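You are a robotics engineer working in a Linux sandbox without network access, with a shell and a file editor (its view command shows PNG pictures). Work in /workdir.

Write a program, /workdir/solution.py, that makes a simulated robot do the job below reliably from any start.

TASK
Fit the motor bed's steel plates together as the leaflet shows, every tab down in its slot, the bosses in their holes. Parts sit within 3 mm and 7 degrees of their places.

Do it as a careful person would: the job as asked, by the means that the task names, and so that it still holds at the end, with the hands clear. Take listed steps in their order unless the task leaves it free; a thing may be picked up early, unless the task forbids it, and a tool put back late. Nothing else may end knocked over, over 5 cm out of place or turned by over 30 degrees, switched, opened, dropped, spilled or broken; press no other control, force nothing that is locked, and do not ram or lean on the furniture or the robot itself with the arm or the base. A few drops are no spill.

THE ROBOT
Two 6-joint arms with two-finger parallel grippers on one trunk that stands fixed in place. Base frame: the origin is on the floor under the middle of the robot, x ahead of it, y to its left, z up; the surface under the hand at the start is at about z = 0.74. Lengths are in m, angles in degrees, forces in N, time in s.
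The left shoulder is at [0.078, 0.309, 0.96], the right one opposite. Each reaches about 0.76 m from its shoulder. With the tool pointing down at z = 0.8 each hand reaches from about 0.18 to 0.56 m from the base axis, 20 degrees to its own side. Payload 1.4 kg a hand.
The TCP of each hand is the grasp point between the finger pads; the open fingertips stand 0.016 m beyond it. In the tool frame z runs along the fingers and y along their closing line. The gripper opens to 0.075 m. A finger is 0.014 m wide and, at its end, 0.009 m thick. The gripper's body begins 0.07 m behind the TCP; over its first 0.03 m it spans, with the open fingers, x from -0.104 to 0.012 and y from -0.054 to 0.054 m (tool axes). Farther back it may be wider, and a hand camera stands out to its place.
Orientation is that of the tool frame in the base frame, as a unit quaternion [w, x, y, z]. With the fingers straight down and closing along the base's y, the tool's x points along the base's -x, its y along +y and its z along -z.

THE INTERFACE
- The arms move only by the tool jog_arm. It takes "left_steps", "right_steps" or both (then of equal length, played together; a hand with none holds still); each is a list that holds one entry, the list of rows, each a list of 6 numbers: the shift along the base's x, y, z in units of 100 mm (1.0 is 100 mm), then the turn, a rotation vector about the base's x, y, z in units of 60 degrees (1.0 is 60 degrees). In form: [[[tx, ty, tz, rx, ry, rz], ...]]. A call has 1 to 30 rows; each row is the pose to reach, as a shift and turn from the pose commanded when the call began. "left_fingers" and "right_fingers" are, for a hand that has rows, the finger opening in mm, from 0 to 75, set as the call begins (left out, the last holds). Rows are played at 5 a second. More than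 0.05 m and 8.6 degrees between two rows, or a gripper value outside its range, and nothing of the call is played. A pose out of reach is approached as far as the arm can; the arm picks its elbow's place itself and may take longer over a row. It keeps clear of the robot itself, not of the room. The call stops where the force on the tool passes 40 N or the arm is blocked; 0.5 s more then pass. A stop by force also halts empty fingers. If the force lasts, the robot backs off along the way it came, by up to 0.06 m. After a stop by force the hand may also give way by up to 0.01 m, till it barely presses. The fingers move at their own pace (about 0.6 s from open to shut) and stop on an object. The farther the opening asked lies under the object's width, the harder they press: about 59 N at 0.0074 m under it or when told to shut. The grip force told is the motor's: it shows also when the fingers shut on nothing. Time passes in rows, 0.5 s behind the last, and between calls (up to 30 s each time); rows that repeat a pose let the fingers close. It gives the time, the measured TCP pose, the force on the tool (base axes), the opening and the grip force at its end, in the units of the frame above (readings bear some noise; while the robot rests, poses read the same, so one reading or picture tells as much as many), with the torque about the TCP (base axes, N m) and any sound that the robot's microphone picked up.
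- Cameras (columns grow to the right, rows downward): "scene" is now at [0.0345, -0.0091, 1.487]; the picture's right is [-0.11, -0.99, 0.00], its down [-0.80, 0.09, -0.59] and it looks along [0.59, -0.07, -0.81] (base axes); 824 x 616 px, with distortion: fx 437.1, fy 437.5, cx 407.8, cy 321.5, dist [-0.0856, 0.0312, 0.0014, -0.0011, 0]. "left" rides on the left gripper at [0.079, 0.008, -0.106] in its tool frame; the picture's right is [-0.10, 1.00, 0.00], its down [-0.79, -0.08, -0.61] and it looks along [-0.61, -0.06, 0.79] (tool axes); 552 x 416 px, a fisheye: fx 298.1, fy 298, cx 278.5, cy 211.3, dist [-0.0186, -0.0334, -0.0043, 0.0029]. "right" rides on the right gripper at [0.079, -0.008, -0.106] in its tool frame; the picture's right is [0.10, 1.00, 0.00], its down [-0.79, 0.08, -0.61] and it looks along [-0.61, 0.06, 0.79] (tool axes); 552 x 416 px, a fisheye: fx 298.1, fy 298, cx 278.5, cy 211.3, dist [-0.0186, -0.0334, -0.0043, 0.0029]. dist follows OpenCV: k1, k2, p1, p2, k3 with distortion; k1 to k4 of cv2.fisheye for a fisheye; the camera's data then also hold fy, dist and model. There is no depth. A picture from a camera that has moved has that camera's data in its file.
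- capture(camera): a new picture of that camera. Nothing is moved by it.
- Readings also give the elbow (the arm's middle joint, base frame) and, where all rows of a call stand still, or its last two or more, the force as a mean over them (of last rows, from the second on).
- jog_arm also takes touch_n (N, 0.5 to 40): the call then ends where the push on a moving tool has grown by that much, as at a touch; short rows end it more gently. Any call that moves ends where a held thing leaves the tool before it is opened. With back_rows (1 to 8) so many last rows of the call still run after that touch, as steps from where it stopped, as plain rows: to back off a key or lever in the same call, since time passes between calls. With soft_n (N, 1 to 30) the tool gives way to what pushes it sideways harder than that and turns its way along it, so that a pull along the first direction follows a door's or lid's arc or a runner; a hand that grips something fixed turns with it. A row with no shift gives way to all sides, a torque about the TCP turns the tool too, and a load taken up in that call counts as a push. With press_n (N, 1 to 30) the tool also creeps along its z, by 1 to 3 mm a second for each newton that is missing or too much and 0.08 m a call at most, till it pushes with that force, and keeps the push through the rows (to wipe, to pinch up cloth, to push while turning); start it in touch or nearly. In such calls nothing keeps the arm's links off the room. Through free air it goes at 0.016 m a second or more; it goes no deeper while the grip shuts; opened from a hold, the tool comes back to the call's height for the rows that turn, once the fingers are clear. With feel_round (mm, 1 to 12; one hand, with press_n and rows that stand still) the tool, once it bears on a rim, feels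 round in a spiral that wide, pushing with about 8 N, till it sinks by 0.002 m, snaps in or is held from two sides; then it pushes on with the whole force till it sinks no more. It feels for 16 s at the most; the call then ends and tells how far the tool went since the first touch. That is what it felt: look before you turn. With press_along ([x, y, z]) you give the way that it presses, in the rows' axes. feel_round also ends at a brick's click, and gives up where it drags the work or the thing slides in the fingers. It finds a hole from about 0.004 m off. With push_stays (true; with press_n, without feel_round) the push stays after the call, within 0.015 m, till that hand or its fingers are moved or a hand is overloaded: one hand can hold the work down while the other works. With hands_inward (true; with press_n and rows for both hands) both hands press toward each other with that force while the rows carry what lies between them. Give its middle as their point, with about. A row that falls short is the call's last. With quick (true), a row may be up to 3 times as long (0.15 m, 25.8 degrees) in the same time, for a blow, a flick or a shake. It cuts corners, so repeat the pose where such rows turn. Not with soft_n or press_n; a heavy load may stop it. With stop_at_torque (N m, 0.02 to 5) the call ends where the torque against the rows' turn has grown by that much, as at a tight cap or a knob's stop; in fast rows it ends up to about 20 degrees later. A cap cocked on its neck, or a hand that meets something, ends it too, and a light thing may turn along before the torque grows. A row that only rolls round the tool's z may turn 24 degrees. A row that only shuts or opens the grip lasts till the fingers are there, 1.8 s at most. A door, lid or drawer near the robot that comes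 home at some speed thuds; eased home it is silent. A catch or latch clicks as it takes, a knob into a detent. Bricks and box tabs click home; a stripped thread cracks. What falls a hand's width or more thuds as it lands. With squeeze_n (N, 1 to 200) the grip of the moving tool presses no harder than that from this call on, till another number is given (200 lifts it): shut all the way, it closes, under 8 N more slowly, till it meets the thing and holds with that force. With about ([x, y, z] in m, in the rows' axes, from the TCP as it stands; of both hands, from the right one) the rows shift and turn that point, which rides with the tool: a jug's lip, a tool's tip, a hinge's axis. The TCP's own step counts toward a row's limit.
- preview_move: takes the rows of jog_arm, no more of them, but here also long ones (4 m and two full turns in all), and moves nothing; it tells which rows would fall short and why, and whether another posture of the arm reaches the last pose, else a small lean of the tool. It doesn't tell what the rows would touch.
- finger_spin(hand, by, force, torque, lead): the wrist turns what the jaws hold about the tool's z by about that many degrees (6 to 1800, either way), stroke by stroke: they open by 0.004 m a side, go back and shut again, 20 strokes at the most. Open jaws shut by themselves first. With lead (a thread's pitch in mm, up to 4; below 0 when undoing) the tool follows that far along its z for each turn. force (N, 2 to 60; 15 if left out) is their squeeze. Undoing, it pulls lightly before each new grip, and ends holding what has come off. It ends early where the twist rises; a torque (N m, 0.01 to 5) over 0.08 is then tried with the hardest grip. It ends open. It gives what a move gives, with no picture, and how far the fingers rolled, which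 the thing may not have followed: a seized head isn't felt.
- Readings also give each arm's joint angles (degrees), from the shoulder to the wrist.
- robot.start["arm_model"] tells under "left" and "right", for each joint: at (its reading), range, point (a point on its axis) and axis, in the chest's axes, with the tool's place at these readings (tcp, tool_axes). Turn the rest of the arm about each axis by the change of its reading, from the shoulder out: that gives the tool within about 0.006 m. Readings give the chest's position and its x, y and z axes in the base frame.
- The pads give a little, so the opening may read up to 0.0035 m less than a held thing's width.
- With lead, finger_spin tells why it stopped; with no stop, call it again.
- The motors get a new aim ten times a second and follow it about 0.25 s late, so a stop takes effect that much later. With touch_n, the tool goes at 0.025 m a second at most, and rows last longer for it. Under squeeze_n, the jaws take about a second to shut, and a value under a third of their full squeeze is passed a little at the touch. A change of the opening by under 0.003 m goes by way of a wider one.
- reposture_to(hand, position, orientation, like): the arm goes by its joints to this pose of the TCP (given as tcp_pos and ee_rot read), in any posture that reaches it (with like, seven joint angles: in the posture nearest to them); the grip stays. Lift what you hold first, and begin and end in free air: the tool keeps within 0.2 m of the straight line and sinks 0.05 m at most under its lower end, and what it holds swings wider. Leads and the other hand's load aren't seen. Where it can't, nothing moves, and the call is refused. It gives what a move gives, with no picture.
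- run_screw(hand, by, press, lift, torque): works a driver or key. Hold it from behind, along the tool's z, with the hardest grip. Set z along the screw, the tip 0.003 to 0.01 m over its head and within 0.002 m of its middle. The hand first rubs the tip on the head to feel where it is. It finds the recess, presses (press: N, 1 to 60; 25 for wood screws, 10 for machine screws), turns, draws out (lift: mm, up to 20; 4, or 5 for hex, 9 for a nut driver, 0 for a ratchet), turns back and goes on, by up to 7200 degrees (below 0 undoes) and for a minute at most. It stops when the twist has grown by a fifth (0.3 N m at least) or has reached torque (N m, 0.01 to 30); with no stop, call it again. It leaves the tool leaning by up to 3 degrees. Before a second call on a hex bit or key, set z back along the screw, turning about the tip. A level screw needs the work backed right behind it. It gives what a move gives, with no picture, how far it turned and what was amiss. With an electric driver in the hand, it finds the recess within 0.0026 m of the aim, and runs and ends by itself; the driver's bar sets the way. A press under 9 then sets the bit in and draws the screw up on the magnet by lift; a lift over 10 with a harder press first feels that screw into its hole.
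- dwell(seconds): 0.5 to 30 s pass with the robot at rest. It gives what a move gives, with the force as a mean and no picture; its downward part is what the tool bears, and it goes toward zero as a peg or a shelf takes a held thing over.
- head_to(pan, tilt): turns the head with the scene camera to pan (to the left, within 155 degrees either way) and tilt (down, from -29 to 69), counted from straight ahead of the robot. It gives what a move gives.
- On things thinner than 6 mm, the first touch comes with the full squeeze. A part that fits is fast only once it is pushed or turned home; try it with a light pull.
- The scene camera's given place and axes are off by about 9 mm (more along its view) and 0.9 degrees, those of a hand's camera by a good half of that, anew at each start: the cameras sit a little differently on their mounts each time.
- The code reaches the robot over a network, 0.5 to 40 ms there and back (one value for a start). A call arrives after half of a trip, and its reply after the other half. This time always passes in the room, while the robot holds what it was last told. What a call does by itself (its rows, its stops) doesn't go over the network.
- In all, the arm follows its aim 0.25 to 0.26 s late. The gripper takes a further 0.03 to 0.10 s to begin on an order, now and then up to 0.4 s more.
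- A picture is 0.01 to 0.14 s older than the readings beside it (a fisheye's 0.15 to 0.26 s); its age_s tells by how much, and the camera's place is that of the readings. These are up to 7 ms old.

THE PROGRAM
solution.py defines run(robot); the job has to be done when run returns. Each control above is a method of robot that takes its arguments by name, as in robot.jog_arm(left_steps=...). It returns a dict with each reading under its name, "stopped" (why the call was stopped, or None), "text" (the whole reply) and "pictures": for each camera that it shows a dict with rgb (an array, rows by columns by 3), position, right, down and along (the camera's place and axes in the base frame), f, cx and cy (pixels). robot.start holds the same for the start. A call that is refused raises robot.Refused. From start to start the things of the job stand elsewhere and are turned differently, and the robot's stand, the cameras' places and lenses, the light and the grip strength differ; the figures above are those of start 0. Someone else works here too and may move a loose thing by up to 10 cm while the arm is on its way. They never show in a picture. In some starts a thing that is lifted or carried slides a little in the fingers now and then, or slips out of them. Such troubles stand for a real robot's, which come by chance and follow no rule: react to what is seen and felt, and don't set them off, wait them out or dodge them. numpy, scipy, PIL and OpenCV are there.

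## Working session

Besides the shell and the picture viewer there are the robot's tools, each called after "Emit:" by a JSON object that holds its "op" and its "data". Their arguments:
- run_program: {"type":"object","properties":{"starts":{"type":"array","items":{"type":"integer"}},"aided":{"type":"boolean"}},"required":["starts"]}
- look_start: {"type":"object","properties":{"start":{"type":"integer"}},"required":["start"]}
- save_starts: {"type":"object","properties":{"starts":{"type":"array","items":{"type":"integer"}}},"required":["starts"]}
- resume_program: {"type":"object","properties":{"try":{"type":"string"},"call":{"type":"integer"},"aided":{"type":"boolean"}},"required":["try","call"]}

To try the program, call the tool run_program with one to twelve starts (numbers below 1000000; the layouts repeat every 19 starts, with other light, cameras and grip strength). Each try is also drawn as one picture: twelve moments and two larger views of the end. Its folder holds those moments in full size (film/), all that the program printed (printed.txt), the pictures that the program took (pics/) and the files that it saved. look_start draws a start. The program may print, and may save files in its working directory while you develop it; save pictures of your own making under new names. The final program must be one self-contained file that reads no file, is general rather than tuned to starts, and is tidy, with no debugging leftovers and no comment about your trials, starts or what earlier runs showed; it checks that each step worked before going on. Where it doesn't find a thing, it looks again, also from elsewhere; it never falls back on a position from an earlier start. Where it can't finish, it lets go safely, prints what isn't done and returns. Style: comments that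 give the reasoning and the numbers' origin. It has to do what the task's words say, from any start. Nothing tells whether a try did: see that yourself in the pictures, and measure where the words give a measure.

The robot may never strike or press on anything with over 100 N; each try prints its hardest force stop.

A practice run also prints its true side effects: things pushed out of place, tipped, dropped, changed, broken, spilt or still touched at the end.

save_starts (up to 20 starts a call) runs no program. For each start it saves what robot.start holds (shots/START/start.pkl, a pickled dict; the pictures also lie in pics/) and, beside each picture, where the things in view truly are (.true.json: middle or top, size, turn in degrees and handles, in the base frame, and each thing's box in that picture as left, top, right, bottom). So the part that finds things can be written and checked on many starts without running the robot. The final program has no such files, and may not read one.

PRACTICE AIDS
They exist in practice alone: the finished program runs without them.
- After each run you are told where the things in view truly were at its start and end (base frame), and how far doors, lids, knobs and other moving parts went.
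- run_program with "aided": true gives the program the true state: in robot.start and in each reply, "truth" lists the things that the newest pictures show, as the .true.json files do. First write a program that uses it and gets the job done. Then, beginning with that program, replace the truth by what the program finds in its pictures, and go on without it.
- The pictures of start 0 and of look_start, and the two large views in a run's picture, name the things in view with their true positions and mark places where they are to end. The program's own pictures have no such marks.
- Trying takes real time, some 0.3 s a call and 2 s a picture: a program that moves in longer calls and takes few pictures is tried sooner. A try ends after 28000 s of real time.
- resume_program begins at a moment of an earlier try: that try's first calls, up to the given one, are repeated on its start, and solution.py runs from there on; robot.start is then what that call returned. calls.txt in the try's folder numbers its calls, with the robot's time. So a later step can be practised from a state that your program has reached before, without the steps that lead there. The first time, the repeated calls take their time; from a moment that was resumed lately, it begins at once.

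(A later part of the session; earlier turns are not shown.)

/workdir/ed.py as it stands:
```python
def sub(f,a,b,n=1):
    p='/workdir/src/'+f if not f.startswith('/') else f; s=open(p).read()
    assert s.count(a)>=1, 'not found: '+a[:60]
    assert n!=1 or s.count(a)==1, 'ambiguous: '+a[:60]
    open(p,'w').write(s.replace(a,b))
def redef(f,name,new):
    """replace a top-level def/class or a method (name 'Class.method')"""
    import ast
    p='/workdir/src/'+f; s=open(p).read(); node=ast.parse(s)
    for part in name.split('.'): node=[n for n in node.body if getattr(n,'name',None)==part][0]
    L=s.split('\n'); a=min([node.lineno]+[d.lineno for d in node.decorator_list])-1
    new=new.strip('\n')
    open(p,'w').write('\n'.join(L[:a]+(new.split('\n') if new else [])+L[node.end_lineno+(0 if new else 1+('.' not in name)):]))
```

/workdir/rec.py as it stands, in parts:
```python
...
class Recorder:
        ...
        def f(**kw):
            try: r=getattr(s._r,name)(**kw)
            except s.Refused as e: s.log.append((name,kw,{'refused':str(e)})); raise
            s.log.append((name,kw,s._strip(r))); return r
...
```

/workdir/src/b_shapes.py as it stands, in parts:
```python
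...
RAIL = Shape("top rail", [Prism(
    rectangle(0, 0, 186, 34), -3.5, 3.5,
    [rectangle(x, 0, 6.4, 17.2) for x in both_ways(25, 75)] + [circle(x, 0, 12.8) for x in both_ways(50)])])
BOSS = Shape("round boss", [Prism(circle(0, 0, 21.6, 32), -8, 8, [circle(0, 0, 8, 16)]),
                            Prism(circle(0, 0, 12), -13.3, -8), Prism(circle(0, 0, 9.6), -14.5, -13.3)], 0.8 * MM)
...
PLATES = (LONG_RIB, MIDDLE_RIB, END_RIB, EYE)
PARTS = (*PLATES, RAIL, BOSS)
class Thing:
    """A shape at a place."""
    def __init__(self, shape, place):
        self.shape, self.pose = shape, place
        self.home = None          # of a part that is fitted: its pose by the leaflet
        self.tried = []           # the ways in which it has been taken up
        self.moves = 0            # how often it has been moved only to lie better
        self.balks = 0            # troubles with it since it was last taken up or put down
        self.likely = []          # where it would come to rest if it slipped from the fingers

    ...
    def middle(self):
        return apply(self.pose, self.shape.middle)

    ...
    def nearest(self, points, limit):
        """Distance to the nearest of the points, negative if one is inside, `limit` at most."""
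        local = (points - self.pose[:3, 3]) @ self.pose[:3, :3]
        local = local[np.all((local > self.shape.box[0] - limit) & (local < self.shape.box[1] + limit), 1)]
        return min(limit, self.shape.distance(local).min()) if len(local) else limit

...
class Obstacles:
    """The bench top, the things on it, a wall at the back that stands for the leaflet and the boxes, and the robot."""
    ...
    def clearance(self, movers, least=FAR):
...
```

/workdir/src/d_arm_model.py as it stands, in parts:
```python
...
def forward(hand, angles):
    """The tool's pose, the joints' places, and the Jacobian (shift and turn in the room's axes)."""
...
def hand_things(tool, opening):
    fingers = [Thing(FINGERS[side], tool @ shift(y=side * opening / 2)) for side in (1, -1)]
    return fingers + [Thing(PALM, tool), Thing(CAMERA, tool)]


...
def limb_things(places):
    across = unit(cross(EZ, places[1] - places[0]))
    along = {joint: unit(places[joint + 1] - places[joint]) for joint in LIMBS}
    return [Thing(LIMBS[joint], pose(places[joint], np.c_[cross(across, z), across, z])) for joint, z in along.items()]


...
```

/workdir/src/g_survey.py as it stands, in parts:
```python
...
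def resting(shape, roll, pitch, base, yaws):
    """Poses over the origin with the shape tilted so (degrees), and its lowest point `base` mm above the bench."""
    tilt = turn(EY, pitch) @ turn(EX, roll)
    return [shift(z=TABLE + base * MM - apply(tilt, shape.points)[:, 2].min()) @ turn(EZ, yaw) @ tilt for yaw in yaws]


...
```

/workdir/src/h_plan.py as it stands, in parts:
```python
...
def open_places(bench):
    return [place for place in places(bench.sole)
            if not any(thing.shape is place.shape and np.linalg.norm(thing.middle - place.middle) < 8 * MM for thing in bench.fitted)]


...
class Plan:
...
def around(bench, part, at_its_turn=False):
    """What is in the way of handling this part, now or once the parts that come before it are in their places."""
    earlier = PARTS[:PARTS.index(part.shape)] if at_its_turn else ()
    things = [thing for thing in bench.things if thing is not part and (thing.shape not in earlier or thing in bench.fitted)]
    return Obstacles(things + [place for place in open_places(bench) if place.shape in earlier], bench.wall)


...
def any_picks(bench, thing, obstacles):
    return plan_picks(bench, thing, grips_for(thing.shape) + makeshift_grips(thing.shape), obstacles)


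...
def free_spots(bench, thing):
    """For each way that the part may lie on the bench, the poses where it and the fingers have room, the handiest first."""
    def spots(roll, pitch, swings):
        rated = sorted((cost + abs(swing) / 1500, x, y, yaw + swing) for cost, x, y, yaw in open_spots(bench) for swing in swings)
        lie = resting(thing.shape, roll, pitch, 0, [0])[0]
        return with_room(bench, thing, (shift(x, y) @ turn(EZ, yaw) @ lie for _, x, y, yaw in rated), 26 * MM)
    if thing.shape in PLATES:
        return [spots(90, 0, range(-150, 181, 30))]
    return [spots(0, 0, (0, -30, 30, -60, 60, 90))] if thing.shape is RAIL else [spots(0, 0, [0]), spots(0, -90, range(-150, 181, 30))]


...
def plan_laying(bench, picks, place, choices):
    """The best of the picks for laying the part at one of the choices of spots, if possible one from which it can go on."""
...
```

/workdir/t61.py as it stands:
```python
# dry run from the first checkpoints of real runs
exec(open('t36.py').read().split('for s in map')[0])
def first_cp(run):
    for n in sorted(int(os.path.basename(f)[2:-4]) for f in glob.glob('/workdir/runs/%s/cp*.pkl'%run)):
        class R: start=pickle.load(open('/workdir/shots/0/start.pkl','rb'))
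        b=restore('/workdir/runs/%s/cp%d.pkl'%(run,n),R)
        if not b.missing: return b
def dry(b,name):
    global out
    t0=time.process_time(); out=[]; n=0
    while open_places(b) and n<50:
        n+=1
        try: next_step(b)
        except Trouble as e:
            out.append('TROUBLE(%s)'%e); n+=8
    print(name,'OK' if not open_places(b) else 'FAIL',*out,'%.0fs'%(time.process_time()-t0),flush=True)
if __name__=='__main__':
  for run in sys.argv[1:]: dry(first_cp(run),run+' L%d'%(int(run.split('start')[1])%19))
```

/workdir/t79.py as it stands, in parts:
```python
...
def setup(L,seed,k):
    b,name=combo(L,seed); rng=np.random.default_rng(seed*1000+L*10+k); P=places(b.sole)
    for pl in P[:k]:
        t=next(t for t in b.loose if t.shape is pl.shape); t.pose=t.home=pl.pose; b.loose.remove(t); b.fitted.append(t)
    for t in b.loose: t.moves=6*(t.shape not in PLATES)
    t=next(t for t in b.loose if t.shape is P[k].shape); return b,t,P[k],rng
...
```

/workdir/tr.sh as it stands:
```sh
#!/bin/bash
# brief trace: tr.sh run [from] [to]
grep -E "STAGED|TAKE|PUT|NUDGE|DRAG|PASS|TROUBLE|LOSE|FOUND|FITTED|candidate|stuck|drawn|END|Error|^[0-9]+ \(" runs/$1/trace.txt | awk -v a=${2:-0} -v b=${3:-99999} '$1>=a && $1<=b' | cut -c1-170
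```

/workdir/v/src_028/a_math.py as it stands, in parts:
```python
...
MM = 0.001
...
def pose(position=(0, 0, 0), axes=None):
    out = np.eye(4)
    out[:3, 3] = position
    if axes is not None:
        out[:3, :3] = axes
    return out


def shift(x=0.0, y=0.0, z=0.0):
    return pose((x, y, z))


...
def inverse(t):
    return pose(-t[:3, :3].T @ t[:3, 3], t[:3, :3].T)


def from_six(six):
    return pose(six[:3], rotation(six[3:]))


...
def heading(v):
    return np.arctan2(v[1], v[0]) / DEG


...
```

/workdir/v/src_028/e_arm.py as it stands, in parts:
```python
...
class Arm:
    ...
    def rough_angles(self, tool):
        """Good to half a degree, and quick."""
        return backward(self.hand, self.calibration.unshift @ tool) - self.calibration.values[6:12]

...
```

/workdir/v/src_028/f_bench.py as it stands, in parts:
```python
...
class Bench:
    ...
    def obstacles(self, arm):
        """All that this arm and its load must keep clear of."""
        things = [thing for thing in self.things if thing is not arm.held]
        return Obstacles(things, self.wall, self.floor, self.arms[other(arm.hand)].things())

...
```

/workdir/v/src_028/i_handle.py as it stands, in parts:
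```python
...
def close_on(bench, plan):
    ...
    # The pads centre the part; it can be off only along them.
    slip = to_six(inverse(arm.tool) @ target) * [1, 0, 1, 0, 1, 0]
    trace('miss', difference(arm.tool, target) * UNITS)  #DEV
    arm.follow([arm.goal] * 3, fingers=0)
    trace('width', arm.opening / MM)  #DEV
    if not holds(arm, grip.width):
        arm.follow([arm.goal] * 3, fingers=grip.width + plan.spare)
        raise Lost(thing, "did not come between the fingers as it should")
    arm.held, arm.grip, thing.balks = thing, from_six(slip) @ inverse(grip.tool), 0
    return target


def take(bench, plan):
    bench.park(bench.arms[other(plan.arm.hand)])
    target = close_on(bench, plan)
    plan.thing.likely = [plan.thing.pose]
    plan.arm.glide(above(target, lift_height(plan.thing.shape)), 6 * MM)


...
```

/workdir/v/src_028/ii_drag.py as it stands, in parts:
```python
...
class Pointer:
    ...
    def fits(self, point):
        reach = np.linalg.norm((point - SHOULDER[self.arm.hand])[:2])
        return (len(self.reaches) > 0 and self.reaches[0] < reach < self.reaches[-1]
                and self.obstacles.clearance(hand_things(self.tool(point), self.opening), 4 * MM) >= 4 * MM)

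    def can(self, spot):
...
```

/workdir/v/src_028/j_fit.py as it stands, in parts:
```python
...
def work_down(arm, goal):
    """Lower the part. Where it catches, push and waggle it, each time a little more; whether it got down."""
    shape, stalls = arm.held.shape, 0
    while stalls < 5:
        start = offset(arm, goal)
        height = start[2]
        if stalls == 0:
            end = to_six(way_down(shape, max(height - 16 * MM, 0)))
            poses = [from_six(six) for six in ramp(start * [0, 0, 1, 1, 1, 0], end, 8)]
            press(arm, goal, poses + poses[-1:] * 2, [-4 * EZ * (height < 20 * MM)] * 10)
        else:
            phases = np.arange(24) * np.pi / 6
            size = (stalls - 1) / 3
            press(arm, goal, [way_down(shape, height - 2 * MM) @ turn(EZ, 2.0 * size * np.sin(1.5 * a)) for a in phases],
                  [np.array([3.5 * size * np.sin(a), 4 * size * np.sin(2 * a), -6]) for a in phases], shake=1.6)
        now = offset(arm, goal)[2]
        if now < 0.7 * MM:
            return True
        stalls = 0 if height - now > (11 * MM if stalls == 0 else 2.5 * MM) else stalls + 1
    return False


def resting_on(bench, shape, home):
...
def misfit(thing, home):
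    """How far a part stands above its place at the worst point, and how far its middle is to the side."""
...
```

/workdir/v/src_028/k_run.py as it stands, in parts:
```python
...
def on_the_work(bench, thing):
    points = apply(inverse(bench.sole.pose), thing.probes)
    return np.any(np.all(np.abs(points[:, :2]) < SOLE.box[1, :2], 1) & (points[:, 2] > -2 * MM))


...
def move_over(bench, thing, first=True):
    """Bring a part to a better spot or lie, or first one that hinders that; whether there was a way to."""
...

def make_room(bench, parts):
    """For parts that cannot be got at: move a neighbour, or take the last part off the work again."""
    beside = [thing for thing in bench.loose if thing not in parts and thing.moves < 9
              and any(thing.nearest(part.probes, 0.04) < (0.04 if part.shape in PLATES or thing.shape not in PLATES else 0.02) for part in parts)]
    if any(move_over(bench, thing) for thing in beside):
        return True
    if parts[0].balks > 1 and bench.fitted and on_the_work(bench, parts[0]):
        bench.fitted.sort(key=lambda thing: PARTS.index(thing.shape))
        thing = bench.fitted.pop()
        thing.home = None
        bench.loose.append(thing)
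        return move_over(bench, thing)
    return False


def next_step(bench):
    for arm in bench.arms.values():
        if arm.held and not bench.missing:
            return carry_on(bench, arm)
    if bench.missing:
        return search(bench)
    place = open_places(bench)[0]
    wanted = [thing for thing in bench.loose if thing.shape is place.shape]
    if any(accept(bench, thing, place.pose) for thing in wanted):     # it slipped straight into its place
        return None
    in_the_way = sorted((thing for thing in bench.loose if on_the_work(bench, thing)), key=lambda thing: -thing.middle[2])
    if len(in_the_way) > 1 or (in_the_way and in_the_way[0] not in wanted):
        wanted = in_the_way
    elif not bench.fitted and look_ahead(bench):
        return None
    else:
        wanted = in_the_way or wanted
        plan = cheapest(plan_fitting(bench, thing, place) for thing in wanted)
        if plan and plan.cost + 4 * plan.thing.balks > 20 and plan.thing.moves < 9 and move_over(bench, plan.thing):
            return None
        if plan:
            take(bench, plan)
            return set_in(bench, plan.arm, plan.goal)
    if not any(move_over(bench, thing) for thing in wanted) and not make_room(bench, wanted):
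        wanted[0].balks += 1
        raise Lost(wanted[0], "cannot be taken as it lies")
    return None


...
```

```bash
cd /workdir && cat > /tmp/e.py <<'EOF'
from ed import *
sub('ii_drag.py','''        return (len(self.reaches) > 0 and self.reaches[0] < reach < self.reaches[-1]
                and self.obstacles.clearance(hand_things(self.tool(point), self.opening), 4 * MM) >= 4 * MM)
''','''        if not (len(self.reaches) and self.reaches[0] < reach < self.reaches[-1]):
            return False
        tool = self.tool(point)
        wrist = limb_things(forward(self.arm.hand, self.arm.rough_angles(tool))[1])[2:] if tool[0, 3] < 0.45 else []
        return self.obstacles.clearance(hand_things(tool, self.opening) + wrist, 4 * MM) >= 4 * MM
''')
sub('j_fit.py','''        stalls = 0 if height - now > (11 * MM if stalls == 0 else 2.5 * MM) else stalls + 1
    return False
''','''        stalls = 0 if height - now > (11 * MM if stalls == 0 else 2.5 * MM) else stalls + 1
    # The fingertips may bear on the ribs before the part does; with all its tabs well in, it drops the rest of the way.
    return misfit(Thing(shape, arm.tool @ arm.grip), goal)[0] < 3.5 * MM
''')
redef('k_run.py','make_room','''def make_room(bench, parts):
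    """For parts that cannot be got at: move a neighbour, or take the last part off the work again."""
    beside = [thing for thing in bench.loose if thing not in parts and thing.moves < 9
              and any(thing.nearest(part.probes, 0.04) < (0.04 if part.shape in PLATES or thing.shape not in PLATES else 0.02)
                      for part in parts)]
    if any(move_over(bench, thing) for thing in beside):
        return True
    part = parts[0]
    if part.balks > 1 and any(np.linalg.norm(thing.middle - part.middle) < 0.2 for thing in bench.fitted):
        thing = max(bench.fitted, key=lambda thing: (PARTS.index(thing.shape), -np.linalg.norm(thing.middle - part.middle)))
        thing.home, part.penned = None, True
        bench.fitted.remove(thing)
        bench.loose.append(thing)
        return move_over(bench, thing)
    return False
''')
sub('k_run.py','''    in_the_way = sorted((thing for thing in bench.loose if on_the_work(bench, thing)), key=lambda thing: -thing.middle[2])
''','''    in_the_way = sorted((thing for thing in bench.loose if thing.penned or on_the_work(bench, thing)),
                        key=lambda thing: -thing.middle[2])
''')
sub('b_shapes.py','''        self.likely = []  ''','''        self.penned = False       # whether the work has to come apart again to get at it
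        self.likely = []  ''')
sub('i_handle.py','''    arm.held, arm.grip, thing.balks = thing, from_six(slip) @ inverse(grip.tool), 0
''','''    arm.held, arm.grip, thing.balks, thing.penned = thing, from_six(slip) @ inverse(grip.tool), 0, False
''')
EOF
PYTHONPATH=. python3 /tmp/e.py; cat t79.py; grep -n "def restore" -A28 rec.py
```

```text
exec(open('t65.py').read().rsplit("def stage",1)[0])
def look_ahead(b): return False
def setup(L,seed,k):
    b,name=combo(L,seed); rng=np.random.default_rng(seed*1000+L*10+k); P=places(b.sole)
    for pl in P[:k]:
        t=next(t for t in b.loose if t.shape is pl.shape); t.pose=t.home=pl.pose; b.loose.remove(t); b.fitted.append(t)
    for t in b.loose: t.moves=6*(t.shape not in PLATES)
    t=next(t for t in b.loose if t.shape is P[k].shape); return b,t,P[k],rng
def draw(b,t,f):
    im=np.full((500,1000,3),255,np.uint8)
    for o in b.things:
        for p in o.probes-t.middle:
            c=(0,0,255) if o is t else (120,120,120)
            if max(abs(p[:2]))<0.12:
                cv2.circle(im,(int(250-p[1]*2000),int(250-p[0]*2000)),1,c,-1); cv2.circle(im,(int(750-p[1]*2000),int(250-p[2]*2000)),1,c,-1)
    cv2.imwrite(f,im)
def finish(b,t,k,label):
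    global out; out=[]; n=0; t0=time.process_time(); where=t.middle; tilt=angle_between(np.abs(t.pose[2,1])*EZ+np.hypot(*t.pose[:2,1])*EX,EZ)
    while t not in b.fitted and len(b.fitted)<=k+1 and n<40 and time.process_time()-t0<200:
        n+=1
        try: next_step(b)
        except Trouble as e: out.append('T(%s)'%str(e)[-12:]); n+=3
    print(label,k,t.shape.name,where.round(3),'tilt %d'%tilt,"OK" if t in b.fitted else 'FAIL',*out[:14],'%.0fs'%(time.process_time()-t0),flush=True)
if __name__=='__main__':
  for seed in map(int,sys.argv[1].split(',')):
    for k in map(int,sys.argv[2].split(',')):
      for L in (8,4,14,6,17):
        b,t,place,rng=setup(L,seed,k); f=rng.uniform(0.3,1); spot=t.middle[:2]*(1-f)+place.middle[:2]*f+rng.normal(size=2)*0.025; spot[0]=max(spot[0],b.edge+0.02)
        t.pose=drop(b,t,spot,rng); draw(b,t,'v/drop_%d_%d_%d.png'%(L,seed,k)); finish(b,t,k,'L%d/%d'%(L,seed))
73:def restore(path,robot):
74-    b=_unpack(pickle.load(open(path,'rb')),Link(robot),{}); b.fixtures=[t for t in b.fixtures if t.shape is not DECK]
75-    for o,fresh in [(t,Thing(t.shape,t.pose)) for t in b.things+b.missing]+[(a,Arm(b.link,a.hand)) for a in b.arms.values()]+[(b,Bench(robot))]:
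76-        for k,v in fresh.__dict__.items(): o.__dict__.setdefault(k,v)
77-    return b
78-def load_shown(path):
79-    p,V=pickle.load(open(path,'rb')); things,others,extra,bl=_unpack(p,None,{}); views=[]
80-    for (pic,ps,us,an),b in zip(V,bl):
81-        v=View(dict(pic,rgb=cv2.imdecode(pic['rgb'],1))); v.pose=ps; v.usable=cv2.imdecode(us,0); v.anchored=an; v.blockers=b; views.append(v)
82-    return views,things,others,extra
83-def peek(arm,goal):
84-    b=_T.get('peek')
85-    if b is None: return
86-    drift,cal=arm.drift,arm.calibration; learn=cal.learn; cal.learn=lambda *a:None
87-    views=[b.look(h) for h in (arm.hand,other(arm.hand))]; del cal.learn
88-    tool=arm.tool; seen=to_six(inverse(goal)@tool@arm.grip)*UNITS
89-    r=refit(views,arm.held,b.things,spreads((2,0.7,2),(1.0,2,0.5)),frame=tool)
90-    trace('     peek by camera',seen,'in hand',r.six*UNITS,r.support); show('peek',views,[arm.held,b.sole]+b.fitted,b.things,(tool@arm.grip,tool)); arm.drift=drift
```

```bash
cd /workdir && cat t65.py | cut -c1-220; head -c 2500 t62.py
```

```text
# dry runs with one plate fallen at a random point of its way
exec(open('t62.py').read().rsplit("if __na"+"me__",1)[0])
def hand_over(b,offer,plan):
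    t=offer.thing; offer.arm.held=None; t.pose=plan.start; plan.arm.held=t; plan.arm.grip=inverse(plan.grip.tool); out.append('PASS'+d(plan))
def search(b): raise Trouble('search')
def drop(b,t,spot,rng):
    """rest the plate flat or leaning at about this spot; None if it does not rest"""
    others=[o for o in b.things if o is not t]; ob=Obstacles(others)
    yaw=rng.uniform(0,360); best=None
    for roll in range(60,121,6):
        for pitch in range(-18,19,6):
            P=resting(t.shape,roll,pitch,0,[yaw])[0]; P=shift(*(spot-apply(P,t.shape.middle)[:2]))@P
            z=0.09
            while z>0:
                c=ob.clearance([Thing(t.shape,shift(z=z)@P)])
                if c<0.6*MM: break
                z-=max(c*0.9,0.5*MM)
            P=shift(z=max(z,0))@P; h=apply(P,t.shape.middle)[2]
            if best is None or h<best[0]: best=(h,P)
    return best[1]
def stage(L,seed,k):
    b,name=combo(L,seed); rng=np.random.default_rng(seed*1000+L*10+k); global out; out=[]; n=0
    while len(b.fitted)<k or look_ahead(b) and not b.fitted:
        n+=1
        try: next_step(b)
        except Trouble: pass
        if n>30: return
    place=open_places(b)[0]; plan=cheapest(plan_fitting(b,t,place) for t in b.loose if t.shape is place.shape); t=plan.thing
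    f=rng.uniform(0,1); spot=t.middle[:2]*(1-f)+place.middle[:2]*f+rng.normal(size=2)*0.025; spot[0]=max(spot[0],b.edge+0.02)
    t.pose=drop(b,t,spot,rng); where=t.middle; tilt=angle_between(np.abs(t.pose[2,1])*EZ+np.hypot(*t.pose[:2,1])*EX,EZ); out=[]; n=0; t0=time.process_time()
    while len(b.fitted)<=k and n<30:
        n+=1
        try: next_step(b)
        except Trouble as e:
            out.append('TROUBLE(%s)'%e); n+=8
    print(name,k,t.shape.name,'f%.2f'%f,where.round(3),'tilt %d'%tilt,'OK' if len(b.fitted)>k else 'FAIL',*out,'%.0fs'%(time.process_time()-t0),flush=True)
if __name__=='__main__':
  if len(sys.argv)==4: stage(*map(int,sys.argv[1:]))
  else:
    for seed in map(int,sys.argv[1].split(',')):
      for L in (8,4,14,6,17):
        for k in range(8): stage(L,seed,k)
# dry runs of every layout with the calibrations and frame errors of other runs
exec(open('t61.py').read().split("if __name__")[0])
RUNS=sorted(os.path.basename(d) for d in glob.glob('/workdir/runs/02[3-9]_start*'))
RUNS=[r for r in RUNS if first_cp(r)]
def nominal(L): return [Thing(SH[n],p) for n,p in pickle.load(open('/workdir/v/all%d.pkl'%L,'rb'))]
def err(sole,L):
    o=np.array([0.025,0.015]); c=np.round((sole.pose[:2,3]-o)/0.05)*0.05+o
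    return sole.pose@turn(EZ,0 if sole.pose[0,0]>0 else 180)@inverse(pose((c[0],c[1],0.748)))
def combo(L,seed):
    rng=np.random.default_rng(seed*100+L); run=RUNS[rng.integers(len(RUNS))]; b=first_cp(run); E=err(b.sole,int(run.split('start')[1])%19)
    same=[r for r in RUNS if int(r.split('start')[1])%19==L]
    K=nominal(L) if not same or rng.random()<0.3 else first_cp(same[rng.integers(len(same))]).things
    X=E@inverse(err(K[0],L)); K=[Thing(t.shape,X@t.pose) for t in K]
    for t in K:
        if t.shape in (RAIL,BOSS,REST,BLOCK): t.pose=moved(t.pose,rng.normal(size=6)*spreads((0.7,0.7,0.2),(0,0,0.3)))
    b.sole=K[0]; b.fitted=[]; b.loose=[t for t in K if t.shape in PARTS]; b.fixtures=[t for t in K[1:] if t not in b.loose]; b.wall=[t for t in K if t.shape is LEAFLET][0].pose[0,3]+0.04
    return b,'L%d/%d %s'%(L,seed,run[9:])
if __name__=='__main__':
  for seed in map(int,sys.argv[1].split(',')):
    for L in (map(int,sys.argv[2:]) if sys.argv[2:] else range(19)): dry(*combo(L,seed))
```

```bash
cd /workdir && cat > t87.py <<'EOF'
# dry: a boss fallen on or beside the nearly finished work
_n=__name__; __name__='x'
exec(open('t79.py').read())
def boss_drop(L,seed,d=None,tilt=None):
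    global out
    b,t,place,rng=setup(L,seed,13); c=b.sole.pose[:2,3]
    for _ in range(100):
        spot=c+(d if d is not None else [rng.uniform(-0.09,0.11),rng.uniform(-0.1,0.1)]); tl=rng.choice([0,90,90,48,180]) if tilt is None else tilt
        others=[o for o in b.things if o is not t]
        t.pose=shift(*spot)@resting(BOSS,0,tl,8*(abs(spot[0]-c[0])<0.08),[rng.uniform(0,360)])[0]
        if Obstacles(others).clearance([t])>-0.5*MM: break
    where=(t.middle-b.sole.pose[:3,3]).round(3); out=[]; n=0; t0=time.process_time(); least=13
    while open_places(b) and n<60 and time.process_time()-t0<500:
        n+=1; least=min(least,len(b.fitted))
        try: next_step(b)
        except Trouble as e: out.append('T(%s)'%str(e)[-12:]); n+=3
    print('L%d/%d'%(L,seed),where,'tilt',tl,'FAIL' if open_places(b) else 'OK','least',least,'steps',n,*out[:3],'..',*[o for o in out[3:] if o[:2] in('T(','NU','nu')][:6],'%.0fs'%(time.process_time()-t0),flush=True)
if sys.argv[1]=='a':
    boss_drop(17,0,np.array([0.1,0.04]),180); boss_drop(17,1,np.array([0.075,-0.02]),90); boss_drop(14,1,np.array([0.008,0.05]),48)
else:
  for seed in map(int,sys.argv[1].split(',')):
    for L in (8,4,14,6,17): boss_drop(L,seed)
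EOF
(timeout 1500 python3 t87.py a > /tmp/a.txt 2>&1 &); (timeout 1500 python3 t87.py 1,2 > /tmp/b.txt 2>&1 &); sleep 420; cut -c1-330 /tmp/a.txt /tmp/b.txt
```

```text
L17/0 [0.1  0.04 0.  ] tilt 180 FAIL least 1 steps 60 T(n as it lies) T(n as it lies) Bl-15:1>0.41,0.21 .. NUDGEr90 f5 [0.   0.05 0.  ] NUDGEl90 f3 [-0.    0.04 -0.  ] NUDGEl90 f3 [-0.01  0.04 -0.  ] NUDGEl90 f3 [-0.01  0.04 -0.  ] NUDGEr90 f5 [0.04 0.03 0.  ] NUDGEr90 f5 [ 0.03 -0.04  0.  ] 328s
L8/1 [0.06 0.01 0.01] tilt 180 FAIL least 2 steps 60 T(n as it lies) T(n as it lies) Bl0:1>0.44,0.21 .. 138s
L4/1 [ 0.08 -0.04  0.01] tilt 90 FAIL least 9 steps 60 T(n as it lies) T(n as it lies) Bl-30:1>0.46,0.21 .. NUDGEl-90 f3 [ 0.02 -0.03 -0.  ] NUDGEl-90 f3 [ 0.02 -0.03 -0.  ] NUDGEl-90 f3 [ 0.02 -0.03 -0.  ] NUDGEl-90 f3 [ 0.02 -0.03 -0.  ] NUDGEl-90 f3 [ 0.02 -0.03 -0.  ] NUDGEl-90 f3 [ 0.02 -0.03 -0.  ] 111s
L14/1 [-0.05  0.05  0.01] tilt 180 FAIL least 5 steps 60 T(n as it lies) T(n as it lies) Bl-15:1>0.38,-0.15 .. NUDGEl90 f3 [-0.04  0.02 -0.  ] NUDGEl-90 f3 [ 0.03 -0.03 -0.  ] NUDGEl-90 f3 [ 0.03 -0.03 -0.  ] NUDGEl-90 f3 [ 0.   -0.04 -0.  ] NUDGEl90 f3 [-0.04  0.02 -0.  ] 137s
```

```bash
cd /workdir && pkill -f t87.py; cat t61.py | cut -c1-240 | head -50; sed -i "s/\*out\[:3\],'..',\*\[o for o in out\[3:\] if o\[:2\] in('T(','NU','nu')\]\[:6\]/*[o.replace(' ','')[:22] for o in out]/" t87.py; cat >> t87.py <<'EOF'
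EOF
sed -i "s/^if sys.argv\[1\]=='a':/if sys.argv[1]=='one': boss_drop(int(sys.argv[2]),int(sys.argv[3]))\nelif sys.argv[1]=='a':/" t87.py; (timeout 300 python3 t87.py one 8 1 > /tmp/a.txt 2>&1 &); timeout 300 python3 t87.py one 4 1; sleep 20; cat /tmp/a.txt
```

```text
# dry run from the first checkpoints of real runs
exec(open('t36.py').read().split('for s in map')[0])
def first_cp(run):
    for n in sorted(int(os.path.basename(f)[2:-4]) for f in glob.glob('/workdir/runs/%s/cp*.pkl'%run)):
        class R: start=pickle.load(open('/workdir/shots/0/start.pkl','rb'))
        b=restore('/workdir/runs/%s/cp%d.pkl'%(run,n),R)
        if not b.missing: return b
def dry(b,name):
    global out
    t0=time.process_time(); out=[]; n=0
    while open_places(b) and n<50:
        n+=1
        try: next_step(b)
        except Trouble as e:
            out.append('TROUBLE(%s)'%e); n+=8
    print(name,'OK' if not open_places(b) else 'FAIL',*out,'%.0fs'%(time.process_time()-t0),flush=True)
if __name__=='__main__':
  for run in sys.argv[1:]: dry(first_cp(run),run+' L%d'%(int(run.split('start')[1])%19))
L4/1 [ 0.08 -0.04  0.01] tilt 90 FAIL least 9 steps 60 T(nasitlies) T(nasitlies) Bl-30:1>0.46,0.21 Br-30:1>0.46,-0.36 Br0:1>0.43,-0.45 Rr-20:3>0.40,-0.57 Bl76:14>0.40,0.51L Bl38:3>0.40,0.51 Bl0:-0>0.40,0.51 Bl-15:-0>0.40,0.51 Bl20:0>0.40,0.51 Bl-30:0>0.40,0.51 Bl33:1>0.40,0.51 Bl-40:1>0.40,0.51 Bl-50:1>0.40,0.51 Bl0:1>0.40,0.51 Bl-15:1>0.40,0.51 Bl20:2>0.40,0.51 Bl-30:2>0.40,0.51 Bl0:2>0.40,0.51 Bl33:2>0.40,0.51 Bl-15:2>0.40,0.51 Bl20:2>0.40,0.51 Bl38:2>0.40,0.51 Bl-40:2>0.40,0.51 Bl-56:3>0.40,0.51 Bl-30:2>0.40,0.51 Bl33:3>0.40,0.51 Bl-50:3>0.40,0.51 Bl-50:3>0.40,0.51 Bl-40:3>0.40,0.51 Bl-56:3>0.40,0.51 Bl-50:3>0.40,0.51 Bl0:3>0.40,0.51 Bl-15:3>0.40,0.51 Bl20:4>0.40,0.51 Bl-56:4>0.40,0.51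 Bl-30:4>0.40,0.51 Bl0:4>0.40,0.51 Bl-10:4>0.40,0.51 Bl33:4>0.40,0.51 Bl38:4>0.40,0.51 NUDGEl-90f3[0.02-0.03- Bl-15:4>0.40,0.51 NUDGEl-90f3[0.02-0.03- Bl-20:4>0.40,0.51 NUDGEl-90f3[0.02-0.03- Bl20:4>0.40,0.51 NUDGEl-90f3[0.02-0.03- Bl38:4>0.40,0.51 NUDGEl-90f3[0.02-0.03- Bl-50:4>0.40,0.51 NUDGEl-90f3[0.02-0.03- Bl-40:4>0.40,0.51 105s
```

```bash
cd /workdir && pkill -f t87.py; python3 - <<'EOF'
s=open('t87.py').read()
s=s.replace("def boss_drop(","_take=take\ndef take(b,plan): plan.thing.penned=False; _take(b,plan)\ndef boss_drop(",1).replace("[:22]","[:9]")
open('t87.py','w').write(s)
EOF
(timeout 1500 python3 t87.py a > /tmp/a.txt 2>&1 &); (timeout 1500 python3 t87.py 1,2 > /tmp/b.txt 2>&1 &); sleep 300; cut -c1-520 /tmp/a.txt /tmp/b.txt
```

```text
L17/0 [0.1  0.04 0.  ] tilt 180 FAIL least 1 steps 60 T(nasitli T(nasitli Bl-15:1>0 Br-30:1>0 Bl-15:1>0 Rr-40:4>0 Rl-10:2>0 NUDGEr90f NUDGEl90f NUDGEl90f NUDGEl90f NUDGEr90f NUDGEr90f NUDGEr90f NUDGEl90f T(nasitli T(nasitli T(nasitli T(nasitli T(nasitli T(nasitli T(nasitli T(nasitli 274s
L8/1 [0.06 0.01 0.01] tilt 180 OK least 2 steps 33 T(nasitli T(nasitli Bl0:1>0.4 Br0:1>0.4 Bl0:1>0.5 Rr-10:2>0 Rr0:2>0.3 Br-138:13 | Rr-10:3 Rr0:3 Br-15:1 Bl-15:1 Bl-15:1 Bl82:2>0. Bl38:7 71s
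L4/1 [ 0.08 -0.04  0.01] tilt 90 OK least 9 steps 18 T(nasitli T(nasitli Bl-30:1>0 Br-30:1>0 Br0:1>0.4 Rr-20:3>0 Bl76:14>0 Rr-30:4 Br0:1 Bl-15:1 Br-15:1 Bl38:5 35s
L14/1 [-0.05  0.05  0.01] tilt 180 OK least 5 steps 27 T(nasitli T(nasitli Bl-15:1>0 Br0:1>0.4 Br-15:1>0 Rr-10:2>0 Rl0:2>0.4 Bl122:14> | Rl-10:3 Rr-20:3 Br-15:1 Br-30:1 Br-15:1 Bl74:5>0. Bl-67:8 55s
L6/1 [-0.   -0.    0.01] tilt 48 OK least 1 steps 36 T(nasitli T(nasitli Bl-15:1>0 Br-15:1>0 Bl-15:1>0 Rr-10:2>0 Rl-30:3>0 NUDGEr-90 NUDGEr-90 Br20:1>0. | Rr-20:3 Rl-10:3 Br-15:1 Bl-30:1 Br0:1 Bl0:1 109s
```

```bash
cd /workdir && cat > /tmp/e.py <<'EOF'
from ed import *
sub('k_run.py','''    if part.balks > 1 and any(''','''    if (part.penned or part.balks > 1) and any(''')
sub('k_run.py','''        thing.home, part.penned = None, True
''','''        thing.home, part.penned, part.balks = None, True, 0
''')
EOF
PYTHONPATH=. python3 /tmp/e.py; cat > /tmp/t.py <<'EOF'
import sys; sys.argv=['','0']
exec(open('t87.py').read().split("if sys.argv[1]=='one'")[0])
b,t,place,rng=setup(17,0,13); c=b.sole.pose[:2,3]; spot=c+[0.1,0.04]
t.pose=shift(*spot)@resting(BOSS,0,180,0,[0])[0]; print(t.middle,[(f.shape.name,f.nearest(t.probes,0.04)) for f in b.fixtures])
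F=list(b.fitted)
for k in (10,8,6,4,2,1,0):
    b.fitted=F[:k]; t0=time.time(); p=any_picks(b,t,around(b,t)); print(k,[(d(x),round(x.cost,1)) for x in p[:3]],'%.0f'%(time.time()-t0),flush=True)
    if p: t0=time.time(); pl=plan_laying(b,p,place,free_spots(b,t)); print('   lay',pl and (d(pl),pl.goal[:3,3],pl.goal[2,:3]),'%.0f'%(time.time()-t0))
EOF
timeout 500 python3 /tmp/t.py; cut -c1-420 /tmp/a.txt /tmp/b.txt | tail -8 | grep -v "L17/0\|L8/1\|L4/1\|L14/1 \[-0.05"
```

```text
[0.57 0.05 0.75] [('short plate stand', 0.04), ('long plate stand', 0.04), ('rail rest', np.float64(0.0025005340576171875)), ('boss block', 0.04), ('leaflet', 0.04)]
10 [('Bl162:6', np.float64(5.8)), ('Bl162:7', np.float64(7.1)), ('Bl162:8', np.float64(7.8))] 1
   lay None 2
8 [('Bl154:4', np.float64(3.7)), ('Bl154:4', np.float64(4.4)), ('Bl162:5', np.float64(4.6))] 1
   lay None 2
6 [('Bl154:4', np.float64(3.7)), ('Bl154:4', np.float64(4.4)), ('Bl162:5', np.float64(4.6))] 1
   lay None 2
4 [('Bl154:4', np.float64(3.7)), ('Bl154:4', np.float64(4.4)), ('Bl162:5', np.float64(4.6))] 1
   lay None 2
2 [('Bl154:4', np.float64(3.5)), ('Bl154:4', np.float64(4.4)), ('Bl162:5', np.float64(4.6))] 1
   lay None 2
1 [('Bl154:3', np.float64(3.2)), ('Bl146:3', np.float64(3.4)), ('Bl138:4', np.float64(3.6))] 1
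   lay None 3
0 [('Bl154:3', np.float64(3.2)), ('Bl146:3', np.float64(3.4)), ('Bl138:4', np.float64(3.6))] 1
   lay None 4
L17/1 [ 0.07 -0.02  0.01] tilt 90 OK least 3 steps 31 T(nasitli T(nasitli Bl-30:1>0 Br-40:1>0 Br-15:1>0 Rr-40:4>0 Rl-20:3>0 Br-130:15 | Rl-40:4 Rr-10:3 Br-30:1 Br-30:1 Bl-15:1 Bl90:4>0. Bl38:5 52s
L6/1 [-0.   -0.    0.01] tilt 48 OK least 1 steps 36 T(nasitli T(nasitli Bl-15:1>0 Br-15:1>0 Bl-15:1>0 Rr-10:2>0 Rl-30:3>0 NUDGEr-90 NUDGEr-90 Br20:1>0. | Rr-20:3 Rl-10:3 Br-15:1 Bl-30:1 Br0:1 Bl0:1 109s
L17/1 [ 0.11 -0.    0.  ] tilt 90 OK least 5 steps 26 T(nasitli T(nasitli Bl-30:1>0 Br-40:1>0 Br-15:1>0 Rr-40:4>0 Rl-20:3>0 Br76:12>0 | Rl-40:4 Rr-10:3 Br-30:1 Br-30:1 Bl-15:1 Br38:5 52s
L8/2 [ 0.1  -0.09  0.  ] tilt 0 OK least 13 steps 1 Br0:1 1s
L4/2 [0.1  0.06 0.  ] tilt 90 OK least 13 steps 2 Bl90:10>0 Bl38:5 2s
```

```bash
cd /workdir && pkill -f t87.py; cat > /tmp/e.py <<'EOF'
from ed import *
sub('h_plan.py','''    return [spots(0, 0, (0, -30, 30, -60, 60, 90))] if thing.shape is RAIL else [spots(0, 0, [0]), spots(0, -90, range(-150, 181, 30))]
''','''    if thing.shape is RAIL:
        return [spots(0, 0, (0, -30, 30, -60, 60, 90))]
    return [spots(0, 0, [0]), spots(0, -90, range(-150, 181, 30)), spots(0, 180, [0])]
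''')
EOF
PYTHONPATH=. python3 /tmp/e.py; (timeout 1500 python3 t87.py a > /tmp/a.txt 2>&1 &); (timeout 1500 python3 t87.py 3,4,5 > /tmp/b.txt 2>&1 &); sleep 280; cut -c1-420 /tmp/a.txt /tmp/b.txt
```

```text
L8/3 [ 0.1 -0.1  0. ] tilt 90 OK least 13 steps 2 Br90:5>0. Br38:4 3s
L4/3 [0.06 0.01 0.01] tilt 90 OK least 3 steps 30 T(nasitli T(nasitli Br-30:1>0 Br-15:1>0 Bl-15:1>0 Rr-20:3>0 Rl-10:2>0 Bl76:12>0 | Rl-20:3 Rr-10:3 Br-15:1 Bl20:1 Br0:1 Bl38:5 39s
```

```bash
cd /workdir && sleep 240; cut -c1-520 /tmp/a.txt /tmp/b.txt
```

```text
L17/0 [0.1  0.04 0.  ] tilt 180 FAIL least 13 steps 56 Bl162:7>0 Bl180:3>0 Bl180:3>0 Bl170:3>0 Bl-170:3> Bl170:4>0 Bl-170:4> Bl154:4>0 Bl170:4>0 Bl162:4>0 Bl170:4>0 Bl154:4>0 Bl180:4>0 Bl180:4>0 Bl146:4>0 Bl162:4>0 Bl138:4>0 Br138:4>0 Br130:4>0 Bl130:4>0 Bl-170:4> Bl-170:4> Bl154:4>0 Bl146:5>0 Bl146:5>0 Bl162:5>0 Bl180:5>0 Bl-154:5> Bl138:5>0 Br138:5>0 Bl138:5>0 Br138:5>0 Bl-154:5> Bl180:5>0 Bl-154:5> Bl-162:5> Bl170:5>0 Bl154:5>0 Bl-170:5> Br130:5>0 Bl130:5>0 Br130:5>0 Bl130:5>0 Br146:5>0 Bl-162:6> Bl162:6>0 Bl-16
L8/3 [ 0.1 -0.1  0. ] tilt 90 OK least 13 steps 2 Br90:5>0. Br38:4 3s
L4/3 [0.06 0.01 0.01] tilt 90 OK least 3 steps 30 T(nasitli T(nasitli Br-30:1>0 Br-15:1>0 Bl-15:1>0 Rr-20:3>0 Rl-10:2>0 Bl76:12>0 | Rl-20:3 Rr-10:3 Br-15:1 Bl20:1 Br0:1 Bl38:5 39s
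L14/3 [-0.05  0.09  0.01] tilt 180 FAIL least 9 steps 60 T(nasitli T(nasitli Br-30:1>0 Br0:1>0.3 Br-15:1>0 Rr-10:2>0 Br-162:9> Rr0:3 Br0:1 Bl-15:1 Br0:1 Br180:3>0 Br180:3>0 Br170:3>0 Br-170:3> Br162:4>0 Br170:4>0 Br-170:4> Br154:4>0 Br162:4>0 Bl154:4>0 Br154:4>0 Br170:4>0 Br170:4>0 Br146:4>0 Br180:4>0 Br180:4>0 Bl146:4>0 Br162:4>0 Br138:4>0 Br-170:4> Br-170:4> Bl154:4>0 Bl138:4>0 Br154:4>0 Bl130:4>0 Br130:4>0 Bl154:4>0 Br146:5>0 Br146:5>0 Bl146:5>0 Bl146:5>0 Br162:5>0 Br180:5>0 Br138:5>0 Bl138:5>0 Br138:5>0 Bl138:5
L6/3 [-0.08 -0.09  0.01] tilt 180 OK least 13 steps 2 Bl122:12> Bl-72:5 5s
```

```bash
cd /workdir && pkill -f t87.py; cat > /tmp/e.py <<'EOF'
from ed import *
sub('h_plan.py','''    return [spots(0, 0, [0]), spots(0, -90, range(-150, 181, 30)), spots(0, 180, [0])]
''','''    # A boss taken from its head can hardly be turned by 90 degrees; but set down 25 short of that, it tips onto its side.
    return [spots(0, 0, [0])] + [spots(0, tilt, range(-150, 181, 30)) for tilt in (-90, -115)] + [spots(0, 180, [0])]
''')
EOF
PYTHONPATH=. python3 /tmp/e.py; grep -n "def put_down" -A6 t36.py | cut -c1-250; python3 - <<'EOF'
s=open('/workdir/t87.py').read()
s=s.replace("def boss_drop(","""_put=put_down
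def put_down(b,arm,goal):
    t=arm.held; _put(b,arm,goal)
    if t.shape is BOSS and -0.6<t.pose[2,2]<-0.3:
        out.append('tip'); t.pose=shift(*t.middle[:2])@resting(BOSS,0,90,0,[heading(t.pose[:3,2])])[0]
def boss_drop(""",1)
open('/workdir/t87.py','w').write(s)
EOF
(timeout 1500 python3 t87.py a > /tmp/a.txt 2>&1 &); (timeout 1500 python3 t87.py 3,4,5 > /tmp/b.txt 2>&1 &); sleep 200; cut -c1-420 /tmp/a.txt /tmp/b.txt
```

```text
7:def put_down(b,arm,goal): t=arm.held; t.pose=goal; arm.held=None; out[-1]+='>%.2f,%.2f%s'%(*goal[:2,3],'L'*int(lying(t)))
8-def set_in(b,arm,home):
9-    t=arm.held; t.pose=home; arm.held=None; assert accept(b,t,home)
10-    if len(b.fitted) in (1,8): out.append('|')
11-def drag(b,t,pointer,path): t.pose=trailing(path[:11][-1]); out.append('DRAG%s%d/%d'%(pointer.arm.hand[0],pointer.spin,len(path)))
12-def nudge(b,t,st): step=st.way*(st.length-st.idle); t.pose=pose(step)@t.pose; out.append('NUDGE%s%d f%d %s'%(st.pointer.arm.hand[0],st.pointer.spin,st.force,step.round(3)))
13-for s in map(int,sys.argv[1:]):
L17/0 [0.1  0.04 0.  ] tilt 180 OK least 13 steps 3 Bl162:7>0 Bl130:5>0 tip Bl38:6 17s
L17/1 [ 0.07 -0.02  0.01] tilt 90 OK least 5 steps 27 T(nasitli T(nasitli Bl-30:1>0 Br-40:1>0 Br-15:1>0 Rr-40:4>0 Rl-20:3>0 Br104:12> tip | Rl-40:4 Rr-10:3 Br-30:1 Br-30:1 Bl-15:1 Br76:13>0 Bl38:5 43s
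L14/1 [0.01 0.05 0.01] tilt 48 OK least 1 steps 34 T(nasitli T(nasitli Bl-15:1>0 Br-15:1>0 Br0:1>0.5 Rr-20:3>0 Rl0:2>0.4 Bl0:2>0.3 | Rl-10:3 Rr-10:3 Bl-15:1 Bl-30:1 Br0:1 Br-15:1 60s
L8/3 [ 0.1 -0.1  0. ] tilt 90 OK least 13 steps 2 Br90:5>0. Br38:4 6s
L4/3 [0.06 0.01 0.01] tilt 90 OK least 3 steps 30 T(nasitli T(nasitli Br-30:1>0 Br-15:1>0 Bl-15:1>0 Rr-20:3>0 Rl-10:2>0 Bl76:12>0 | Rl-20:3 Rr-10:3 Br-15:1 Bl20:1 Br0:1 Bl38:5 46s
L14/3 [-0.05  0.09  0.01] tilt 180 OK least 9 steps 19 T(nasitli T(nasitli Br-30:1>0 Br0:1>0.3 Br-15:1>0 Rr-10:2>0 Br-162:9> Rr0:3 Br0:1 Bl-15:1 Br0:1 Br130:4>0 tip Bl-67:8 40s
L6/3 [-0.08 -0.09  0.01] tilt 180 OK least 13 steps 2 Bl122:12> Bl-72:5 5s
L17/3 [-0.01 -0.1   0.01] tilt 48 OK least 5 steps 26 T(nasitli T(nasitli Bl-15:1>0 Bl-30:1>0 Br-40:1>0 Rr-20:3>0 Rl-30:3>0 Br-56:17> | Rr-40:4 Rl-10:3 Bl-30:1 Bl-15:1 Br-15:1 Bl0:1 32s
L8/4 [-0.08 -0.04  0.01] tilt 180 OK least 13 steps 4 Bl-170:10 Br130:11> tip Br90:1>0. Br38:6 20s
L4/4 [0.07 0.05 0.01] tilt 90 OK least 13 steps 2 Bl-98:13> Bl-72:8 5s
```

```bash
cd /workdir && awk '$1>=885 && $1<=910' runs/028_start6/trace.txt | grep -v "^[0-9]*     " | cut -c1-140 | head -24; ls runs/028_start6/s08[89]* runs/028_start6/s09*; ./tr.sh 028_start4 | grep -n -B3 -A6 "in the way" | head -40; cut -c1-300 /tmp/b.txt | tail -8
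```

```text
885 FITTED top rail [-0.16 0.07 -0.46 -1.54 -0.33 0.27] 0.81 511
885 checkpoint 883 t 2671.60 wall 5504 cpu 875 MB 467
886 TAKE round boss right 1.02 21.60 [5.00 0.00 -11.86 0.00 -30.00 0.00]
888 review boss block [-0.64 -0.97 0.00 0.00 0.00 0.36] 0.82 181
888 near round boss [0.17 -0.16 -0.91 1.29 -0.04 0.01] 0.68 130
890 miss [0.23 0.70 1.11 0.10 0.29 -0.06]
890 miss [0.23 0.70 1.11 0.10 0.29 -0.06]
891 width 0.00
892 TROUBLE the round boss did not come between the fingers as it should
892 LOSE round boss [0.569 -0.100 0.750]
892 checkpoint 892 t 2695.90 wall 5543 cpu 882 MB 467
894 near round boss [14.09 2.17 0.88 0.09 0.17 0.00] 0.16 145
894 guesses ()
908 review sole plate [-0.00 -0.00 0.00 0.00 0.00 -0.00] 0.76 1997
908 review short plate stand [0.07 0.14 0.00 0.00 0.00 -0.06] 0.76 501
908 review long plate stand [-1.09 0.91 0.00 0.00 0.00 0.02] 0.74 882
908 review rail rest [-1.27 -0.53 0.00 0.00 0.00 0.17] 0.79 403
908 review boss block [-0.60 0.38 0.00 0.00 0.00 0.56] 0.84 536
908 near round boss [15.80 -3.14 0.19 0.21 0.10 0.00] 0.16 213
908 guesses ()
908 candidate round boss [0.598 -0.037 0.751] [0.03 -0.03 1.00] 0.73
908 FOUND round boss [0.598 -0.037 0.751] [0.03 -0.03 1.00]
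908 near round boss [0.06 0.45 -0.89 -0.09 0.08 -0.00] 0.65 199
908 near round boss [0.28 -0.19 -0.18 -0.30 0.06 -0.00] 0.73 234
runs/028_start6/s0885_fitted.jpg
runs/028_start6/s0885_fitted.pkl
runs/028_start6/s0908_found.jpg
runs/028_start6/s0908_found.pkl
runs/028_start6/s0919_held.jpg
runs/028_start6/s0919_held.pkl
runs/028_start6/s0936_fitted.jpg
runs/028_start6/s0936_fitted.pkl
44-432   stuck
45-461 FITTED top rail [-0.80 -0.68 0.05 0.89 0.03 0.07] 0.77 580
46-463 TAKE top rail right 3.57 34.00 [3.42 0.00 -14.43 0.00 -20.00 0.00]
47:469 TROUBLE the top rail or something beside it is in the way of the fingers
48-469 LOSE top rail [0.431 -0.452 0.743]
49-478 candidate top rail [0.379 -0.439 0.744] [-0.00 -0.01 1.00] 0.71
50-478 FOUND top rail [0.379 -0.439 0.744] [-0.00 -0.01 1.00]
51-478 TAKE top rail right 3.58 34.00 [5.00 0.00 -14.36 0.00 -30.00 0.00]
52-485 STAGED DROP top rail 0.52 [0.443 -0.233 0.859]
53-487 TROUBLE the top rail slipped out of the fingers
L4/3 [0.06 0.01 0.01] tilt 90 OK least 3 steps 30 T(nasitli T(nasitli Br-30:1>0 Br-15:1>0 Bl-15:1>0 Rr-20:3>0 Rl-10:2>0 Bl76:12>0 | Rl-20:3 Rr-10:3 Br-15:1 Bl20:1 Br0:1 Bl38:5 46s
L14/3 [-0.05  0.09  0.01] tilt 180 OK least 9 steps 19 T(nasitli T(nasitli Br-30:1>0 Br0:1>0.3 Br-15:1>0 Rr-10:2>0 Br-162:9> Rr0:3 Br0:1 Bl-15:1 Br0:1 Br130:4>0 tip Bl-67:8 40s
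L6/3 [-0.08 -0.09  0.01] tilt 180 OK least 13 steps 2 Bl122:12> Bl-72:5 5s
L17/3 [-0.01 -0.1   0.01] tilt 48 OK least 5 steps 26 T(nasitli T(nasitli Bl-15:1>0 Bl-30:1>0 Br-40:1>0 Rr-20:3>0 Rl-30:3>0 Br-56:17> | Rr-40:4 Rl-10:3 Bl-30:1 Bl-15:1 Br-15:1 Bl0:1 32s
L8/4 [-0.08 -0.04  0.01] tilt 180 OK least 13 steps 4 Bl-170:10 Br130:11> tip Br90:1>0. Br38:6 20s
L4/4 [0.07 0.05 0.01] tilt 90 OK least 13 steps 2 Bl-98:13> Bl-72:8 5s
L14/4 [-0.01 -0.01  0.01] tilt 0 OK least 2 steps 32 T(nasitli T(nasitli Br0:1>0.4 Bl-15:1>0 Br-30:1>0 Rr-10:2>0 Rr-20:3>0 Br-15:7>0 | Rr-20:3 Rr-10:3 Br-15:1 Br-30:1 Br0:1 Br-15:1 54s
L6/4 [0.1  0.04 0.  ] tilt 48 OK least 8 steps 20 T(nasitli T(nasitli Bl-15:1>0 Br-15:1>0 Bl-15:1>0 Rr-30:3>0 Rl-10:2>0 Br-74:14> Rr-20:4 Rl-20:3 Br-30:1 Bl-30:1 Bl-30:1 Br-72:13 42s
```

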